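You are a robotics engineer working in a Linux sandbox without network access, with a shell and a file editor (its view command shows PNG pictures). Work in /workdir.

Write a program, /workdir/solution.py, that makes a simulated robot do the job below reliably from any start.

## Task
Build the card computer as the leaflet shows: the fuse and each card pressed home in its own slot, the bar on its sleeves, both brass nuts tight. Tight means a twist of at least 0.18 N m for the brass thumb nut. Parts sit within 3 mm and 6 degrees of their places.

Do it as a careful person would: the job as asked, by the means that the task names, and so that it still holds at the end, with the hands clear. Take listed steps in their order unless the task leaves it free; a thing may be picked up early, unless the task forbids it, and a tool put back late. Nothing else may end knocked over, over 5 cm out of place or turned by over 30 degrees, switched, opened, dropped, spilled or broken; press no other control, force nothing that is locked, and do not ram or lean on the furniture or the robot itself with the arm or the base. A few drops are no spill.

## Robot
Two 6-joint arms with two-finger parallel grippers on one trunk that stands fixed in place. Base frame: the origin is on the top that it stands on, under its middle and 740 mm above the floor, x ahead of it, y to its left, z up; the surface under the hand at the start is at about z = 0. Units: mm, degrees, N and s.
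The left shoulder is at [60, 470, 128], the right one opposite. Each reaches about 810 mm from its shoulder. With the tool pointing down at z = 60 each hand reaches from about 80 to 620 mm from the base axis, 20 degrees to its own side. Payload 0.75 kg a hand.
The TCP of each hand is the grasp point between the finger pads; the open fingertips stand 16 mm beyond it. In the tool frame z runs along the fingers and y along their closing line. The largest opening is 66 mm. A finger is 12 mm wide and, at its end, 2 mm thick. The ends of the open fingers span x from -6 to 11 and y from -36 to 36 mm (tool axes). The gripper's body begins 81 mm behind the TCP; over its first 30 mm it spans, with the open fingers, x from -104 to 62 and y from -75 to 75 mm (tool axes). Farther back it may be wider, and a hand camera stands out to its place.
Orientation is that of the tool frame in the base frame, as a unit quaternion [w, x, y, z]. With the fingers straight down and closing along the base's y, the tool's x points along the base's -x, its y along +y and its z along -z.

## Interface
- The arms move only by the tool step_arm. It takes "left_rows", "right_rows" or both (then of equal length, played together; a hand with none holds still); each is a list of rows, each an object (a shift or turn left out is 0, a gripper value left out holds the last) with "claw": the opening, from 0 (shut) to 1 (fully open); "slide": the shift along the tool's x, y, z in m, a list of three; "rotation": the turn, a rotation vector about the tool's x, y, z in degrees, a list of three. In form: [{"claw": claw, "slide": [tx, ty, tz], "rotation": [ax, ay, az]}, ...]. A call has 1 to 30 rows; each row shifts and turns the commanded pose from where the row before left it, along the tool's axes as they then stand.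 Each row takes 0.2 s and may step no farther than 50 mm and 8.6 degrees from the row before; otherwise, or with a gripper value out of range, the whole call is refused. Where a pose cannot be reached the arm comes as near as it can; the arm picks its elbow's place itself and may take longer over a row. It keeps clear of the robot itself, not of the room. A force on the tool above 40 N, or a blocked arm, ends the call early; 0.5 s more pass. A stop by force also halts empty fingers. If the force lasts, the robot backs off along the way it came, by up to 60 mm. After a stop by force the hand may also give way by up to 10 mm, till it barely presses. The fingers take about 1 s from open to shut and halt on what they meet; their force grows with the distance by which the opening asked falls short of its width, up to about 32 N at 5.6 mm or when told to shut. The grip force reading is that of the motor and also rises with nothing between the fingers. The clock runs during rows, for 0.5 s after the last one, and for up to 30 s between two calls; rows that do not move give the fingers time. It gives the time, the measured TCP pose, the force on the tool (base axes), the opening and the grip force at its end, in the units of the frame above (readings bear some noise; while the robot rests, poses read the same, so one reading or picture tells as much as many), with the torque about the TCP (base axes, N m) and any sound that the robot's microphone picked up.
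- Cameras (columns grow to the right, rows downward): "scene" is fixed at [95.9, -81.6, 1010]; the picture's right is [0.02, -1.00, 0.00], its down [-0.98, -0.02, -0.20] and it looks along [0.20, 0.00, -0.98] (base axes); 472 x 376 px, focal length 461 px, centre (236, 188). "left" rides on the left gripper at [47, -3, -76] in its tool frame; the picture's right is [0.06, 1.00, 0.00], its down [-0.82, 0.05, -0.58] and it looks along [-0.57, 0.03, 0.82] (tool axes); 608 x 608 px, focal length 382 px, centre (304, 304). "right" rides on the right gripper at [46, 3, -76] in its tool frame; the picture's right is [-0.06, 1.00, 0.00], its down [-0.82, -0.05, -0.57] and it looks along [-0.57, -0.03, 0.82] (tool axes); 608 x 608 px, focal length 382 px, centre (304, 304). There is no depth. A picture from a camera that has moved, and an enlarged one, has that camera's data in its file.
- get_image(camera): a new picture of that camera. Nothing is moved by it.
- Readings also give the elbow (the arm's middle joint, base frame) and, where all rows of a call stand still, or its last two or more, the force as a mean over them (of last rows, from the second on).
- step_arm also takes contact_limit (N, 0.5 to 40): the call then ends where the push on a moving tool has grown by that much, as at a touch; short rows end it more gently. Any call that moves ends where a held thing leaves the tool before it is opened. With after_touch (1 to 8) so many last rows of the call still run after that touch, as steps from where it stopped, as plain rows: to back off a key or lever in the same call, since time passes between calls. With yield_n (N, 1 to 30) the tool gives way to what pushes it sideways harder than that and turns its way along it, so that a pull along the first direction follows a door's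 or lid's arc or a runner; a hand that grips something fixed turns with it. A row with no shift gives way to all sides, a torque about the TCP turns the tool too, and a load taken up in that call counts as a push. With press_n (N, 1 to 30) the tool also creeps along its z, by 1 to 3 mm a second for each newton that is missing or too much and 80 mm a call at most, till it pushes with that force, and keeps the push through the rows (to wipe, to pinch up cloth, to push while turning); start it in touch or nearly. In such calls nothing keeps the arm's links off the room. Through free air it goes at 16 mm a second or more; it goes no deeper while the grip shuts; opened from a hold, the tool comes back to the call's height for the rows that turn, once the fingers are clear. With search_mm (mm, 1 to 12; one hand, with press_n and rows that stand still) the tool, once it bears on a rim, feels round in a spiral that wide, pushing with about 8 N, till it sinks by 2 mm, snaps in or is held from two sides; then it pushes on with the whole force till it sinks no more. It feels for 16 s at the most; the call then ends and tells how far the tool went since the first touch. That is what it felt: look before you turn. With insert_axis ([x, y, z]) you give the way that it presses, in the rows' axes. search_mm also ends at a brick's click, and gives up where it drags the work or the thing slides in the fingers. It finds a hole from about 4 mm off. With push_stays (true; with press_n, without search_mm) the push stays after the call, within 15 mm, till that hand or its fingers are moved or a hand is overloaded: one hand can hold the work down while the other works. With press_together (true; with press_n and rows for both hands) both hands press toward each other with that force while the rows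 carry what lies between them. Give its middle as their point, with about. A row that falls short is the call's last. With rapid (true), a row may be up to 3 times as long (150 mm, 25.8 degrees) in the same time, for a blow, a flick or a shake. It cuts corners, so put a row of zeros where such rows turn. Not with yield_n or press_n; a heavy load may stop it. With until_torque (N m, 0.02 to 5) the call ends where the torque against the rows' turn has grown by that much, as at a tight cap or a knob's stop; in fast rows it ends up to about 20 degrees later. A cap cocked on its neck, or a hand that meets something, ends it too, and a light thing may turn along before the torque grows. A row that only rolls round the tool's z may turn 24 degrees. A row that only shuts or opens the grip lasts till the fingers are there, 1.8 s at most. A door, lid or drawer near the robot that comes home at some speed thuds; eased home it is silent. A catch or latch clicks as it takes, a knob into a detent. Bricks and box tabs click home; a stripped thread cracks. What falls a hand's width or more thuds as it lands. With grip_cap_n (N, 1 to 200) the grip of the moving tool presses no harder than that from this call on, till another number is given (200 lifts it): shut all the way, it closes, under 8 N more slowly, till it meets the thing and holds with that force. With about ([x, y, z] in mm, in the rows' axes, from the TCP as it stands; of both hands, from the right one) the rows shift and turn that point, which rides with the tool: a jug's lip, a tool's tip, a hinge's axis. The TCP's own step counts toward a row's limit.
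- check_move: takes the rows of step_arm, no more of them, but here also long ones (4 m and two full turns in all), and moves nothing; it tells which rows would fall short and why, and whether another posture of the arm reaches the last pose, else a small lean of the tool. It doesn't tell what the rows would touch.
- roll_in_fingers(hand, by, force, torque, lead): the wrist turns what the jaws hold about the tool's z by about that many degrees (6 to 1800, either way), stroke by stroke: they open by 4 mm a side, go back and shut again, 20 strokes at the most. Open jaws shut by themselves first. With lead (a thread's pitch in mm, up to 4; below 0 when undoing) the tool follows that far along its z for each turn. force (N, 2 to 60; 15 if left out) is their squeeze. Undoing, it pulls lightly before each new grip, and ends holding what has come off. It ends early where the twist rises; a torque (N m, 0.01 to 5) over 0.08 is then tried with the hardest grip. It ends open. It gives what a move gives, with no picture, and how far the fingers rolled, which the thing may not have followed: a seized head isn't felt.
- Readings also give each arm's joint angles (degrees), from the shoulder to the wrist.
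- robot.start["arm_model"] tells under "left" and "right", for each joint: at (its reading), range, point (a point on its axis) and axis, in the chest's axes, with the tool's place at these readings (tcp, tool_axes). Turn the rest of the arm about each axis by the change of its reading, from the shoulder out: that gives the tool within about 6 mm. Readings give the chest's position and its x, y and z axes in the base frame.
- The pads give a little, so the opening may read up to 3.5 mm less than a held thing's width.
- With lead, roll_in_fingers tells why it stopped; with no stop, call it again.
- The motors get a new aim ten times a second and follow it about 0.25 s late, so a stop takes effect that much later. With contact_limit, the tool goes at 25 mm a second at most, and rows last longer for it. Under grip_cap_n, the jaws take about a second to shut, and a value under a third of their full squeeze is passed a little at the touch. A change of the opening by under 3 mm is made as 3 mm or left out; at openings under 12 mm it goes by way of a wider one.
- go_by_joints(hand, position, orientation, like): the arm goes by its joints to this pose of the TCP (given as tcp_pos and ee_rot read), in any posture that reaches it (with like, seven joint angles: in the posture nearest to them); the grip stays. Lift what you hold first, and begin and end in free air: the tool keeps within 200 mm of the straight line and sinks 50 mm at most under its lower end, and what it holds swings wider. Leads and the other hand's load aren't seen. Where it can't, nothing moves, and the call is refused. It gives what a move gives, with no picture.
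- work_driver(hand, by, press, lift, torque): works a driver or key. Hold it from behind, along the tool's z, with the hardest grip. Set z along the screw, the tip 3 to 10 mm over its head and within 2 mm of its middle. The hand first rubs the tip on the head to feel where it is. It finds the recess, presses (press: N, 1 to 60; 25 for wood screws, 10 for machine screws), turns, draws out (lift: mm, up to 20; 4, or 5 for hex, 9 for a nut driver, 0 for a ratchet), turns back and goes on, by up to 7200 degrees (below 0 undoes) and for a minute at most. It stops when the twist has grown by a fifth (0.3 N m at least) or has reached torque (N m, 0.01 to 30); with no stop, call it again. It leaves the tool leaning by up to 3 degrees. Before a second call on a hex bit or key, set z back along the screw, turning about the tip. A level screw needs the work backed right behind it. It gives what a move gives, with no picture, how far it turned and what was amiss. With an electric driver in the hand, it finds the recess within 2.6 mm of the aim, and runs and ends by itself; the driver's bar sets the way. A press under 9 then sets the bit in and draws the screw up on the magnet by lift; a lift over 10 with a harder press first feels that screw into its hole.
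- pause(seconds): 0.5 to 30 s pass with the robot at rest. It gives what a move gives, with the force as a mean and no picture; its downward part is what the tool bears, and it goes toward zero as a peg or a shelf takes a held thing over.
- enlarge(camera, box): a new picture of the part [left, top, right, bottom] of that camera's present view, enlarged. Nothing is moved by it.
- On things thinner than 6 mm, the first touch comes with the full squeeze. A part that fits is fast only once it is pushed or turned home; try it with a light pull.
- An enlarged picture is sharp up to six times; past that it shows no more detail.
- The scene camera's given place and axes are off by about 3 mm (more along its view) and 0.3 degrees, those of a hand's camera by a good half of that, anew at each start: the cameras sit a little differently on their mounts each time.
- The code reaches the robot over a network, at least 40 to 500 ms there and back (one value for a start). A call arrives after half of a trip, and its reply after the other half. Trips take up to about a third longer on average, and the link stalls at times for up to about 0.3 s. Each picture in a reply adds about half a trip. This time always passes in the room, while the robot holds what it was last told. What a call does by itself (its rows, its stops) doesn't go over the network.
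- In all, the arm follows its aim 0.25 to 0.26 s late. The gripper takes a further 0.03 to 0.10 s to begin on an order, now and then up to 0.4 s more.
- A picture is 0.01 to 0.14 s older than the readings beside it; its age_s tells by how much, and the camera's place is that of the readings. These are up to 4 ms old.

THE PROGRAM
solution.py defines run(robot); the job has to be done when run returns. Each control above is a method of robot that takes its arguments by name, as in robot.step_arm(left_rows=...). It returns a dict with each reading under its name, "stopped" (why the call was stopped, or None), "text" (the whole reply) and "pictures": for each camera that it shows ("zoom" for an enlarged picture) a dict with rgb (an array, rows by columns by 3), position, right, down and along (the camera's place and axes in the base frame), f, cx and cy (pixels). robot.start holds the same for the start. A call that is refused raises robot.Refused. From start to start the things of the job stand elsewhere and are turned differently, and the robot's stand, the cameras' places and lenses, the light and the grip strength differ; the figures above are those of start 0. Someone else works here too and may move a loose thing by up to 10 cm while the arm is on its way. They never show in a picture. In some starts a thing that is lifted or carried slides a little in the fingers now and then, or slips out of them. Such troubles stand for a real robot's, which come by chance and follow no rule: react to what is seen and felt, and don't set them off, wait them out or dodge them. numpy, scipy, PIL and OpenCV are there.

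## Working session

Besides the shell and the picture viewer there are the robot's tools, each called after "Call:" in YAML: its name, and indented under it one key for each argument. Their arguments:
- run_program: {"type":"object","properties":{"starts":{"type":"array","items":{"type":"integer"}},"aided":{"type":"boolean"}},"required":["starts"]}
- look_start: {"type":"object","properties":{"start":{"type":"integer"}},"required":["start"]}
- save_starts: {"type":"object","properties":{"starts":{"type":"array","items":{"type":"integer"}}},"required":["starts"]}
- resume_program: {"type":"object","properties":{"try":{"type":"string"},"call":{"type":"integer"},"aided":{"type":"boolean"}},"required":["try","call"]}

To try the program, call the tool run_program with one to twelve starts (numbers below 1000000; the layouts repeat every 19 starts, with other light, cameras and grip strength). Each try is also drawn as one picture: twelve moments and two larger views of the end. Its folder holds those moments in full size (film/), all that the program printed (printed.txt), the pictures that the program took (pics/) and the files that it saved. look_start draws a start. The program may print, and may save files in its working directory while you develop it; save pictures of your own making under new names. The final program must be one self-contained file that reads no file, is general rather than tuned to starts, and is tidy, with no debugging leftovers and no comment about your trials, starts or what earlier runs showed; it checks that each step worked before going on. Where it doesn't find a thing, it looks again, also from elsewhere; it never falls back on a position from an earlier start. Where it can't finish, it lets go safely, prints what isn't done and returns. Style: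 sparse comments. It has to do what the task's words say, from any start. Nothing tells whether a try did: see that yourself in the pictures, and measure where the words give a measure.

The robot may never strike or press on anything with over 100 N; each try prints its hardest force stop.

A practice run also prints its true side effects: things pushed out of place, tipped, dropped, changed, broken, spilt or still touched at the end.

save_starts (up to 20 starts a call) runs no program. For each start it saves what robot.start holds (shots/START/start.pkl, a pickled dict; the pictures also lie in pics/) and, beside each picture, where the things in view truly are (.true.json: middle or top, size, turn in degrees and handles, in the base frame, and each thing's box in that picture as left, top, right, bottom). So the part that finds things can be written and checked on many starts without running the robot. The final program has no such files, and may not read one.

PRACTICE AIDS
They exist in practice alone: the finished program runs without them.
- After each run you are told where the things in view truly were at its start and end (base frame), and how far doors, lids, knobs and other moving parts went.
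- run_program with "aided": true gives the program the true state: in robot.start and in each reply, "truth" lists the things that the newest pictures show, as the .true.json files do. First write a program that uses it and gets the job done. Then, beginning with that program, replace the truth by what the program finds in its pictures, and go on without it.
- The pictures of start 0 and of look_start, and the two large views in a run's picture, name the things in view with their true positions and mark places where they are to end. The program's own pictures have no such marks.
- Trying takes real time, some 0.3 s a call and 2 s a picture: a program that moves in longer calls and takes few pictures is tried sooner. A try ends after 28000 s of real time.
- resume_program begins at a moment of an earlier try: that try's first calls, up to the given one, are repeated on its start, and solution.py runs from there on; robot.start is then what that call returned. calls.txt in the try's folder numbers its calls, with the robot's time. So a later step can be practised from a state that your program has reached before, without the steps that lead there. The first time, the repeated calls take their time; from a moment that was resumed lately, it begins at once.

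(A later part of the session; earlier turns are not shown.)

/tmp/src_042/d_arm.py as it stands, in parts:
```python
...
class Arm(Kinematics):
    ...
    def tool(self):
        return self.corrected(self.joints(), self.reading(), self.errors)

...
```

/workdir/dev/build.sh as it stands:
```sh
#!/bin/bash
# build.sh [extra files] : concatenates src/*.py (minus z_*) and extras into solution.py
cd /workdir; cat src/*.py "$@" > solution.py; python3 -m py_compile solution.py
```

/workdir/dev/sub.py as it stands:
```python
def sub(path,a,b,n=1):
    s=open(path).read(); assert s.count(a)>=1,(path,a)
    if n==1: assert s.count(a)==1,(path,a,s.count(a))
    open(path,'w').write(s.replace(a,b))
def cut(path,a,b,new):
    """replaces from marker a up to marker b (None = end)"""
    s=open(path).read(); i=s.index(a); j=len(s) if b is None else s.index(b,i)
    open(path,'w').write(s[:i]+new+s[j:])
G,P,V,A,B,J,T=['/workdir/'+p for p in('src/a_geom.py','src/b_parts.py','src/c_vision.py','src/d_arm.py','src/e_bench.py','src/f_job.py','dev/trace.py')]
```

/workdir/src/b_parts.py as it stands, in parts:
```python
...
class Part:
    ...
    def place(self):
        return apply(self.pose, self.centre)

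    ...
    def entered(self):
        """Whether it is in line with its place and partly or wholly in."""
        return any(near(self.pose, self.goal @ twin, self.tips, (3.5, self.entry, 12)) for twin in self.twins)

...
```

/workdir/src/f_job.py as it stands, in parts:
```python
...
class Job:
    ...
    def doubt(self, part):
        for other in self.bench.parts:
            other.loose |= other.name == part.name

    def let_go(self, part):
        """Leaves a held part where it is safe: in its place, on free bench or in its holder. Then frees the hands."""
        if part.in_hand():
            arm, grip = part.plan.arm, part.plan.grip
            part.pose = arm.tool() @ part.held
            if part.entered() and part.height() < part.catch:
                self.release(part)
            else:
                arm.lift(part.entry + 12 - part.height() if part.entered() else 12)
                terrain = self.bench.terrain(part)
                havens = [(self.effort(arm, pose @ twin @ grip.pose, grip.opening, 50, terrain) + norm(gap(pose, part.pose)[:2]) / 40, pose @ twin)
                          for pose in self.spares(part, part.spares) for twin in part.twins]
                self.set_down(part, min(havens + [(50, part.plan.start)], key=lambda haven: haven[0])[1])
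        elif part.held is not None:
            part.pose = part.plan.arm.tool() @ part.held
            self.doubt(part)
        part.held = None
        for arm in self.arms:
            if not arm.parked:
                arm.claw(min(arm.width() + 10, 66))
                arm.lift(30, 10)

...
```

```bash
cd /workdir; tail -c +28900 src/f_job.py; cat dev/e19.py; cat dev/full.py; cat dev/trace.py; cat dev/t28.py; cat dev/sm.sh dev/lg.sh; cat dev/lib.py
```

```text
  part.done = True

    def withdraw(self):
        for part in self.bench.parts:
            if part.held is not None:
                with contextlib.suppress(Trouble):
                    self.let_go(part)
        for arm in self.arms:
            with contextlib.suppress(Trouble):
                self.park(arm)


def run(robot):
    job = Job(robot)
    try:
        job.build()
    except Trouble as trouble:
        print(f"Stopped: {trouble}.")
    job.withdraw()
    left = [part.name for part in job.bench.parts if not part.done]
    print("Not done: " + ", ".join(left) + "." if left else "The computer is built.")
def run(robot):
  try:
    rng=np.random.default_rng(int(abs(np.sum(robot.start['pictures']['left']['rgb'][::7,::7].astype(np.int64))))+SEED)
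    job=Job(robot); job.survey(); P=job.bench.parts; k=int(rng.choice(MODES)); p=P[k]
    for q in P[:k] if k<6 else []: job.persist(job.install,q); q.done=True
    armed=[1]; swing=Arm.swing; travel=Job.travel; carrying=[0]
    def tr(s,arm,target,load=None):
        carrying[0]=load is p
        try: return travel(s,arm,target,load)
        finally: carrying[0]=0
    def sw(s,path):
        if armed[0] and carrying[0]:
            armed[0]=0; swing(s,path[:int(rng.uniform(.1,1)*len(path))]); log('DROP',p.name,vec(s.tool()@p.held)); s.claw(s.width()+8); s.claw(0)
            raise Trouble('dropped')
        swing(s,path)
    Arm.swing=sw; Job.travel=tr
    if k>=9:
        Job.screw=lambda s,a,p:None
        if k==9: Job.insert=lambda s,a,p,g:(s.travel(a,raised(g,50)@inv(p.held),p),s.watch(a,p),s.inspect(a,p),1/0)
        else:
            Job.is_home=lambda s,a,p:True
    snap(job,'s'); job.persist(job.install,p,5); log('RECOVERED')
  except Exception: log(traceback.format_exc()[-200:])
_run=run
_wrap(Job,'persist',lambda s,f,p,*a:snap(s,'%s%d'%('m' if f==s.move_aside else 'i',s.bench.parts.index(p))))
def run(robot):
  try: _run(robot)
  except Exception: log(traceback.format_exc()[-900:])
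  log('END')


import pickle,os,time,traceback
np.set_printoptions(precision=1,suppress=True,linewidth=200)
_L=open('log.txt','w'); _N={'calls':0,'t':0,'im':0}
def vec(T): return gap(np.eye(4),T)
def log(*a): print('[%d %.0fs]'%(_N['calls'],_N['t']),*[('%.2f'%x if isinstance(x,(float,np.floating)) else x) for x in a],file=_L,flush=True)
def overlay(view,shape,T,scene):
    im=np.ascontiguousarray((255*(view.rgb[:,:,::-1]/255)**.8).astype(np.uint8))
    e,_,P,ac,st=expected_edges(view,shape,T,list(scene))
    if len(e):
        fo,s=edge_candidates(view,P,ac,st,1.2); px,d=view.project(P); good=((abs(fo)<np.maximum(.45*view.f/d,1.3)[:,None])&(s>.15)).any(1)
        for q,a,g in zip(px,ac,good):
            t=a[::-1]*[1,-1]*1.2; cv2.line(im,tuple(np.round((q-t)*16).astype(int)),tuple(np.round((q+t)*16).astype(int)),(0,255,255) if g else (255,0,255),1,cv2.LINE_AA,4)
    return im
_call=Link.call
def _c(self,control,**k):
    r=_call(self,control,**k); _N['calls']+=1; _N['t']=r.get('time',_N['t'])
    if r.get('stopped'): log('   STOP',r['stopped'][:130])
    snd=[l for l in r.get('text','').split('\n') if any(w in l.lower() for w in('sound','click','thud','crack','felt','rolled','sank','short'))]
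    if snd: log('   TEXT',' | '.join(snd)[:400])
    return r
Link.call=_c
_fit=fit_model; _N['quiet']=0
def _keep(n,f,shape,guess,views,scene,spread,pivot,reach):
    if views: cv2.imwrite(n+'.jpg',np.hstack([overlay(v,shape,f.pose,scene) for v in views]))
    pickle.dump(([(cv2.imencode('.png',v.rgb)[1],v.f,v.centre,v.pose,v.blinds) for v in views],shape,guess,scene,spread,pivot,reach,f.pose),open(n+'.pkl','wb'))
def fit_model(shape,guess,views,scene,spread,pivot=None,reach=6.0):
    f=_fit(shape,guess,views,scene,spread,pivot,reach); args=(shape,guess,views,scene,spread,pivot,reach)
    if 0<len(shape.pieces)<12 and len(shape.edges)>6:
        if not _N.get('best') or f.score>_N['best'][0].score: _N['best']=(f,args)
        if not _N['quiet']:
            _N['im']+=1; n='f%03d'%_N['im']; log('  fit',n,f.score,f.count,len(views),'at',vec(f.pose)); _keep(n,f,*args)
    return f
def _wrap(cls,name,pre=None,post=None,quiet=False):
    g=getattr(cls,name,None)
    if g is None: return
    def w(self,*a,**k):
        if pre: pre(self,*a,**k)
        _N['quiet']+=quiet
        try: r=g(self,*a,**k)
        except Trouble as e:
            if not getattr(e,'seen',0):
                log('TROUBLE in',name,e); e.seen=1
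                if name=='inspect' and _N.get('best'): log('   best x%d'%_N['calls'],_N['best'][0].score); _keep('x%d'%_N['calls'],_N['best'][0],*_N['best'][1])
            raise
        finally: _N['quiet']-=quiet
        if post: post(self,r,*a,**k)
        return r
    setattr(cls,name,w)
def _miss(s,target,*a,**k):
    tip=frame(*np.mean(np.reshape(k.get('tips',next((x for x in a if np.ndim(x)==2),(0,0,0))),(-1,3)),0)); return gap(s.tool()@tip,target@tip)
def _c0(s,*a,**k): _N['c0']=_N['calls']; _N['F']=[]
_wrap(Arm,'settle',_c0,lambda s,r,*a,**k:log('  settle',r,_N['calls']-_N['c0'],_miss(s,*a,**k)))
_wrap(Arm,'lower',_c0,lambda s,r,*a,**k:log('  lower',_N['calls']-_N['c0'],_miss(s,*a,**k),'left %.1f'%r,'F',' '.join('%.0f/%.0f'%f for f in _N['F'][-14:]),_N['lat']))
_wrap(Arm,'claw',None,lambda s,r,o,**k:log('  claw',o,s.width(),s.value('finger_force')) if o<1 else 0)
_wrap(Arm,'locate',lambda s,v,*a:_N.__setitem__('b',v.pose),lambda s,r,v,*a:0 if _N['quiet'] or r and norm(vec(v.pose@inv(_N['b'])))<1.5 else log('  locate',s.side,r,vec(v.pose@inv(_N['b']))))
_wrap(Bench,'confirm',lambda s,p,*a:_N.update(p=p.pose,best=None),lambda s,r,p,v:(r or _keep('x%d'%_N['calls'],_N['best'][0],*_N['best'][1]) if _N['best'] else 0,log('  confirm',r,_N['best'][0].score if _N['best'] else '','moved',gap(_N['p'],p.pose),'at',vec(p.pose)),cv2.imwrite('c%03d.jpg'%_N['calls'],overlay(v,p.shape,p.pose,s.scene(p)))),True)
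def _insp(s,r,arm,p,*a):
    if not _N['best']: return log('  inspect nothing')
    _N['im']+=1; n='f%03d'%_N['im']; f,args=_N['best']; log('  inspect',n,f.score,f.count,len(args[2]),'held moved',vec(p.held@inv(_N['h'])@frame(z=11))-[0,0,11,0,0,0],'at',vec(p.pose)); _keep(n,f,*args)
def _insp0(s,arm,p,*a): _N['h']=p.held; _N['best']=None
_wrap(Job,'inspect',_insp0,_insp,True)
_wrap(Bench,'search',None,lambda s,r,p,*a,**k:log('  search',p.name,r,vec(p.pose) if r else ''),True)
_wrap(Bench,'hunt',lambda s,p,v:_N.update(p=p.pose,t0=time.time()),lambda s,r,p,v:log('  hunt',p.name,'%.0fs'%(time.time()-_N['t0']),'kept' if p.pose is _N['p'] else 'new',None if p.pose is None else (p.place().round(),round(lean(p.pose)))),True)
_wrap(Job,'survey',lambda s:log('SURVEY'),lambda s,r:log('  found',*[p.name[:3]+str(None if p.pose is None else p.place().round().astype(int)) for p in s.bench.parts if not p.done]),True)
_wrap(Job,'choose',None,lambda s,r,p,*a,**k:log(' plan',p.name,None) if r is None else log(' plan',p.name,r.cost,r.arm.side,r.final,'pick',r.arm.posture(p.pose@r.grip.pose),'lean %.0f'%(180-lean(p.pose@r.grip.pose)),'put',r.arm.posture(r.goal@r.grip.pose),'lean %.0f'%(180-lean(r.goal@r.grip.pose)),'' if r.final else vec(r.goal)))
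_wrap(Job,'travel',None,lambda s,r,a,T,*b:log('  travel miss',gap(a.tool(),T)[:3]) if norm(gap(a.tool(),T)[:3])>9 else 0)
_wrap(Job,'watch',None,lambda s,r,a,p,*b:log('  watch',r,s.other(a).tool()[:3,3]))
_wrap(Job,'fetch',lambda s,p,*a,**k:log('FETCH',p.name))
_wrap(Job,'insert',lambda s,a,p,*b,**k:log('INSERT',p.name))
_wrap(Job,'press',lambda s,p,*b,**k:log('PRESS',p.name),lambda s,r,p:log('  pressed',r))
_wrap(Job,'free_roll',None,lambda s,r,*a:log('  free roll',r))
_wrap(Job,'let_go',lambda s,p:log('LET GO',p.name,p.in_hand()))
_wrap(Job,'set_down',lambda s,p,T:log('SET DOWN',p.name,vec(T)))
_wrap(Job,'is_home',None,lambda s,r,a,p:log('  home',r))
_wrap(Job,'screw',lambda s,*a:log('SCREW'))
_wrap(Job,'install')
def _sv(s,views):
    _N['sv']=_N.get('sv',0)+1
    if _N['sv']<4: pickle.dump([(cv2.imencode('.png',v.rgb)[1],v.f,v.centre,v.pose,v.blinds) for v in views],open('views%d.pkl'%_N['sv'],'wb'))
_wrap(Bench,'find_parts',_sv)
_wrap(Arm,'wiggle',None,lambda s,r,a:log('  wiggle',a,vec(s.tool())[:3],np.array(s.value('wrist_force'))))
_wrap(Job,'move_aside')
_J=open('joints.txt','w')
def _rec(s,r,*a,**k):
    if s.value('wrist_force')[2]>=max([f[1] for f in _N.get('F',[])]+[-99]): _N['lat']=np.array(s.value('wrist_force')[:2])
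    _N.setdefault('F',[]).append((s.tool()[2,3],s.value('wrist_force')[2]))
    qa,qr=s.solve(s.aim),s.solve(s.reading())
    if qa is not None and qr is not None: print(_N['calls'],int(s.side=='left'),int(bool(r)),*np.r_[qa,qr,s.value('wrist_force'),s.value('wrist_torque'),vec(s.tool())[:3]].round(3),file=_J,flush=True)
_wrap(Arm,'play',None,_rec)
def _l0(s,*a,**k): _N['l0']=s.tool(); _N['c0']=_N['calls']
_wrap(Arm,'lift',_l0,lambda s,r,*a,**k:log('  lift',_N['calls']-_N['c0'],gap(_N['l0'],s.tool())))
_wrap(Arm,'roll',None,lambda s,r,to,*a,**k:log('  roll %.0f>%.1f'%(to,s.joints()[5]),vec(s.tool())[:3],'F',np.array(s.value('wrist_force')),'T %.2f'%s.value('wrist_torque')[2],s.width()))
def renew(job):
    old=job.bench.parts; job.bench.parts=Bench().parts; job.bench.board=Bench().board
    for p,o in zip(job.bench.parts,old): p.pose=o.pose; p.done=getattr(o,'done',False); p.held=o.held; p.plan=getattr(o,'plan',None); p.moves=o.moves; p.failed=[]
    job.surveys=getattr(job,'surveys',1)
    for a in job.arms: a.anchor=None; a.settled,a.slack,a.lag=getattr(a,'settled',np.zeros(6)),getattr(a,'slack',np.zeros(6)),getattr(a,'lag',np.zeros(6))
def snap(job,name):
    r=job.link.robot; job.link.robot=None; pickle.dump((job,dict(calls=_N['calls'])),open(f'job_{name}.pkl','wb')); job.link.robot=r; log('SNAP',name)
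def unsnap(robot,path):
    job,n=pickle.load(open('/workdir/runs/'+path,'rb')); job.link.robot=robot; renew(job); job.link.state.update({k:v for k,v in robot.start.items() if k!='pictures'}); _N['calls']=n['calls']; return job
import sys,types
_M=types.ModuleType(__name__); _M.__dict__.update(globals())
_dump=pickle.dump; _load=pickle.load
class _P:
    @staticmethod
    def dump(o,f): sys.modules[__name__]=_M; _dump(o,f)
    @staticmethod
    def load(f): sys.modules[__name__]=_M; return _load(f)
pickle=_P
import sys,re; sys.path.insert(0,'/workdir/dev')
from lib import *
def state(run,views='views2'):
    job=loadjob(f'{run}/job_s.pkl'); b=job.bench; L=open(f'/workdir/runs/{run}/log.txt').read()
    m=re.search(r'DROP (.*?) \[(.*?)\]',L); p=[q for q in b.parts if q.name==m[1] and not q.done][0]; p.pose=frame(*map(float,m[2].split())); job.doubt(p)
    V=loadviews(f'{run}/{views}.pkl'); b.find_parts(V); b.chart(V,job.arms[0].base(job.arms[0].errors)[:3,3])
    for q in b.parts:
        if q.name==p.name and q.pose is not None and (lean(q.pose)>8 or p.pose is None): p=q
    pickle.dump((job,p),open(f'/tmp/st_{run}.pkl','wb'))
    c=p.last if p.pose is None else apply(p.pose,p.focus)
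    vs=sorted([v for v in V if v.shows(c[None],60).any()],key=lambda v:norm(v.pose[:3,3]-c))[:3]; S=210 if isinstance(p,(Card,Bar)) else 130
    ims=[cv2.resize(cv2.getRectSubPix(overlay(v,[(p.shape,p.pose)]*(p.pose is not None),b.scene(p)),(S,S),tuple(map(float,v.project(c)[0]))),(240,240)) for v in (vs*3)[:3]]
    cv2.putText(ims[0],run[9:],(3,18),0,.7,(0,0,255),2); return np.hstack(ims)
if __name__=='__main__':
    from multiprocessing import Pool
    with Pool(2) as P: R=P.map(state,[f'{sys.argv[1]}_start{s}' for s in sys.argv[2:]])
    R+=[R[0]*0]*(len(R)%2); cv2.imwrite('/tmp/m.jpg',np.vstack([np.hstack(R[i:i+2]) for i in range(0,len(R),2)]))
#!/bin/bash
# sm.sh run : compact summary per start
for d in /workdir/runs/$1_start*; do echo "== ${d##*start} $(tail -1 $d/log.txt | cut -c1-14)"; sed 's/  */ /g; s/\[ /[/g' $d/log.txt | awk '
/FETCH/{printf "%s%s:", (n++?" | ":""), substr($4,1,3); m="f"}
/INSERT/{m="i"} /PRESS/{m="p"} /SET DOWN/{m="s"; printf " set"} /SCREW/{m="w"; printf " screw"}
/ lower /&&(m=="i"||m=="p"){for(i=1;i<=NF;i++) if($i=="left") printf " %s%s", m, (m=="p"?$(i+1)-4:$(i+1))}
/ home False/{printf " NOTHOME"} /pressed False/{printf " NOTPRESSED"}
/TROUBLE/{s=$0; sub(/.*TROUBLE in [a-z_]* /,"",s); printf " !%s%s", $1, substr(s,1,45)}
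/STOP/&&!/torque grew/{printf " STOP%s", $1} /TEXT/{printf " TEXT%s", $1} /Error/{printf " %s",$0}
END{print ""}'; done
#!/bin/bash
# lg.sh run pattern before after [max] [width]: log lines round the first matches
grep -v '  search' /workdir/runs/$1/log.txt | sed 's/  */ /g; s/\[ /[/g' | grep -m${5:-1} -B${3:-5} -A${4:-3} -E "$2" | cut -c1-${6:-170}
import glob,pickle,sys,time
for f in sorted(glob.glob('/workdir/src/*.py')): exec(compile(open(f).read(),f,'exec'))
from mos import mosaic
np.set_printoptions(precision=2,suppress=True,linewidth=170)
def cam_of(p):
    T=np.eye(4); T[:3,:3]=Rotation.from_matrix(np.array([p['right'],p['down'],p['along']]).T).as_matrix(); T[:3,3]=p['position']; return T
def tool_of(r,s):
    T=np.eye(4); q=r[s+'_ee_rot']; T[:3,:3]=Rotation.from_quat([q[1],q[2],q[3],q[0]]).as_matrix(); T[:3,3]=r[s+'_tcp_pos']; return T
def vec(T): return gap(np.eye(4),T)
def logview(p,W=np.eye(4)):
    C=cam_of(p); s=p['cam']
    return View(p,W@C,[(finger_blind(p['r'][s+'_gripper_width']),inv(C)@tool_of(p['r'],s))])
def overlay(view,items,scene=(),gamma=.8,blind=False):
    im=np.ascontiguousarray((255*(view.rgb[:,:,::-1]/255)**gamma).astype(np.uint8))
    if blind:
        g=np.mgrid[0:608:6,0:608:6].reshape(2,-1).T.astype(float); ok=view.shows(view.pose[:3,3]+view.rays(g)*300,-1)
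        for u,v in g[~ok].astype(int): im[v,u]=(0,0,255)
    for k,(sh,T) in enumerate(items):
        e,_,P,ac,st=expected_edges(view,sh,T,[i for j,i in enumerate(items) if j!=k]+list(scene))
        if not len(e): continue
        fo,s=edge_candidates(view,P,ac,st,1.2); px,d=view.project(P); good=((abs(fo)<np.maximum(.45*view.f/d,1.3)[:,None])&(s>.15)).any(1)
        for q,a,g in zip(px,ac,good):
            t=a[::-1]*[1,-1]*1.2; cv2.line(im,tuple(np.round((q-t)*16).astype(int)),tuple(np.round((q+t)*16).astype(int)),(0,255,255) if g else (255,0,255),1,cv2.LINE_AA,4)
    return im
class Fake:
    def __init__(s,start): s.start=start
def offline(start,board):
    d=pickle.load(open(f'/workdir/shots/{start}/start.pkl','rb')); link=Link(Fake(d)); arms={s:Arm(link,s) for s in('left','right')}
    for s,a in arms.items(): a.world=frame(-board[0],-board[1],0); a.find_fingers(d['pictures'][s])
    return link,arms
def load7(i,run='012'):
    out=pickle.load(open(f'/workdir/runs/{run}_start{i}/out.pkl','rb'))
    for s,p,st,aim in out[1:]: p['rgb']=cv2.imdecode(p['rgb'],1)
    return out[0],out[1:]
def views12(i,R={}):
    if not R: R.update(pickle.load(open('/workdir/dev/views12.pkl','rb')))
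    return [View(dict(rgb=rgb,f=f,cx=c[0]+.5,cy=c[1]+.5),T,[(finger_blind(66),B)]) for rgb,f,c,T,B,r in R[i]]
import types
_M=types.ModuleType('<run_path>'); _M.__dict__.update(globals()); sys.modules['<run_path>']=_M
def loadfit(path):
    V,shape,guess,scene,spread,pivot,reach,pose=pickle.load(open('/workdir/runs/'+path+'.pkl','rb'))
    return [View(dict(rgb=cv2.imdecode(r,1),f=f,cx=c[0]+.5,cy=c[1]+.5),T,B) for r,f,c,T,B in V],shape,guess,scene,spread,pivot,reach,pose
def scatter(pairs,path,cols=3,size=330,groups=None):
    ims=[]
    for title,x,y in pairs:
        im=np.full((size,size,3),255,np.uint8); lo=np.minimum([x.min(),y.min()],0); hi=np.maximum([x.max(),y.max()],0)
        px=lambda a,b:(int(15+(a-lo[0])/(hi[0]-lo[0])*(size-30)),int(size-15-(b-lo[1])/(hi[1]-lo[1])*(size-30)))
        cv2.line(im,px(lo[0],0),px(hi[0],0),(150,)*3); cv2.line(im,px(0,lo[1]),px(0,hi[1]),(150,)*3)
        for i,(a,b) in enumerate(zip(x,y)):
            g=0 if groups is None else int(groups[i]); cv2.circle(im,px(a,b),1,((g*83)%220,(g*151)%200,(g*47+60)%230),-1)
        cv2.putText(im,'%s x%.1f..%.1f y%.1f..%.1f'%(title,lo[0],hi[0],lo[1],hi[1]),(2,12),0,.42,(0,0,0)); ims.append(im)
    while len(ims)%cols: ims.append(ims[0]*0+255)
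    cv2.imwrite(path,np.vstack([np.hstack(ims[i:i+cols]) for i in range(0,len(ims),cols)]))
class _U(pickle.Unpickler):
    def find_class(s,m,n): return globals()[n] if n in globals() and m!='builtins' and not m.startswith(('numpy','scipy')) else super().find_class(m,n)
def loadjob(path):
    job,n=_U(open('/workdir/runs/'+path,'rb')).load(); old=job.bench.parts; job.bench.parts=Bench().parts
    for p,o in zip(job.bench.parts,old): p.pose,p.done,p.held,p.plan,p.moves=o.pose,o.done,o.held,getattr(o,'plan',None),o.moves
    return job
def loadfit(path):
    V,shape,guess,scene,spread,pivot,reach,pose=_U(open('/workdir/runs/'+path+'.pkl','rb')).load()
    return [View(dict(rgb=cv2.imdecode(r,1),f=f,cx=c[0]+.5,cy=c[1]+.5),T,B) for r,f,c,T,B in V],shape,guess,scene,spread,pivot,reach,pose
def mapim(job,title=''):
    h=np.maximum(job.bench.ground,height_map(job.bench.scene())); im=cv2.applyColorMap((255*np.sqrt(np.minimum(h,280)/280)).astype(np.uint8),cv2.COLORMAP_JET)
    for a in job.arms:
        i,j=cells_of(a.tool()[:3,3]); cv2.circle(im,(int(j),int(i)),4,(255,255,255),1)
    im=np.ascontiguousarray(im[80:450,70:590][::-1,::-1]); cv2.putText(im,title,(4,16),0,.6,(255,255,255),2); return im
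def loadviews(path):
    return [View(dict(rgb=cv2.imdecode(r,1),f=f,cx=c[0]+.5,cy=c[1]+.5),T,B) for r,f,c,T,B in _U(open('/workdir/runs/'+path,'rb')).load()]
```

```bash
cd /workdir/dev; cat > /tmp/ed1.py <<'E'
from sub import *
sub(J,'''            part.pose = part.plan.arm.tool() @ part.held
            self.doubt(part)
''','''            part.pose = part.plan.arm.tool() @ part.held
            part.last, part.pose = part.place(), part.pose if part.entered() else None
            self.doubt(part)
''')
E
PYTHONPATH=. python3 /tmp/ed1.py; cd ..; dev/build.sh dev/trace.py dev/full.py; rm -rf /tmp/src_044; cp -r src /tmp/src_044; df -h /workdir | tail -1; du -sh runs; dev/lg.sh 043_start4 "go home" 14 3 1 200
```

```text
/dev/vda        252G   12G   70G  15% /
9.7G	runs
[391 634s] lower 13 [0.1 -1.8 -7.5 -0.1 0. 0.2] left 7.6 F 126/2 122/3 119/3 117/3 114/2 106/3 99/3 97/9 97/13 97/16 97/17 96/24 96/4 [3.3 4.7]
[396 640s] lift 4 [0.5 0.5 29.1 -1. 0.5 0.1]
[396 640s] PRESS serial card
[401 651s] claw 0 0.00 26.00
[403 656s] settle True 2 [-0.4 -0.7 -0.8 -0. -0.1 0. ]
[412 666s] lower 9 [-0.2 -0.3 -11.2 0.1 0.2 -0.1] left 11.0 F 118/3 114/2 113/11 113/13 113/15 113/20 113/25 113/29 113/4 [0.2 2.1]
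[416 672s] lift 4 [0.3 -0.1 27.2 -0.8 1. 0.1]
[417 674s] pressed False
[417 674s] PRESS serial card
[420 676s] claw 0 0.00 26.30
[421 678s] settle True 1 [-0.3 0.2 0.8 -0.1 -0.1 -0.1]
[430 689s] lower 9 [-0.4 0.1 -11.2 -0. 0.3 -0.2] left 11.1 F 117/2 113/11 113/12 113/12 113/17 113/22 113/25 113/32 113/8 [3. 4.7]
[435 696s] lift 5 [0.5 0.5 31.1 -0.9 1. 0.1]
[436 697s] pressed False
[436 697s] TROUBLE in install the serial card doesn't go home
[436 697s] LET GO serial card False
[440 702s] lift 3 [0.4 0.4 27.5 0.4 -0.2 0. ]
[445 709s] lift 4 [0.3 -0.4 30.7 0.2 0.6 0.2]
```

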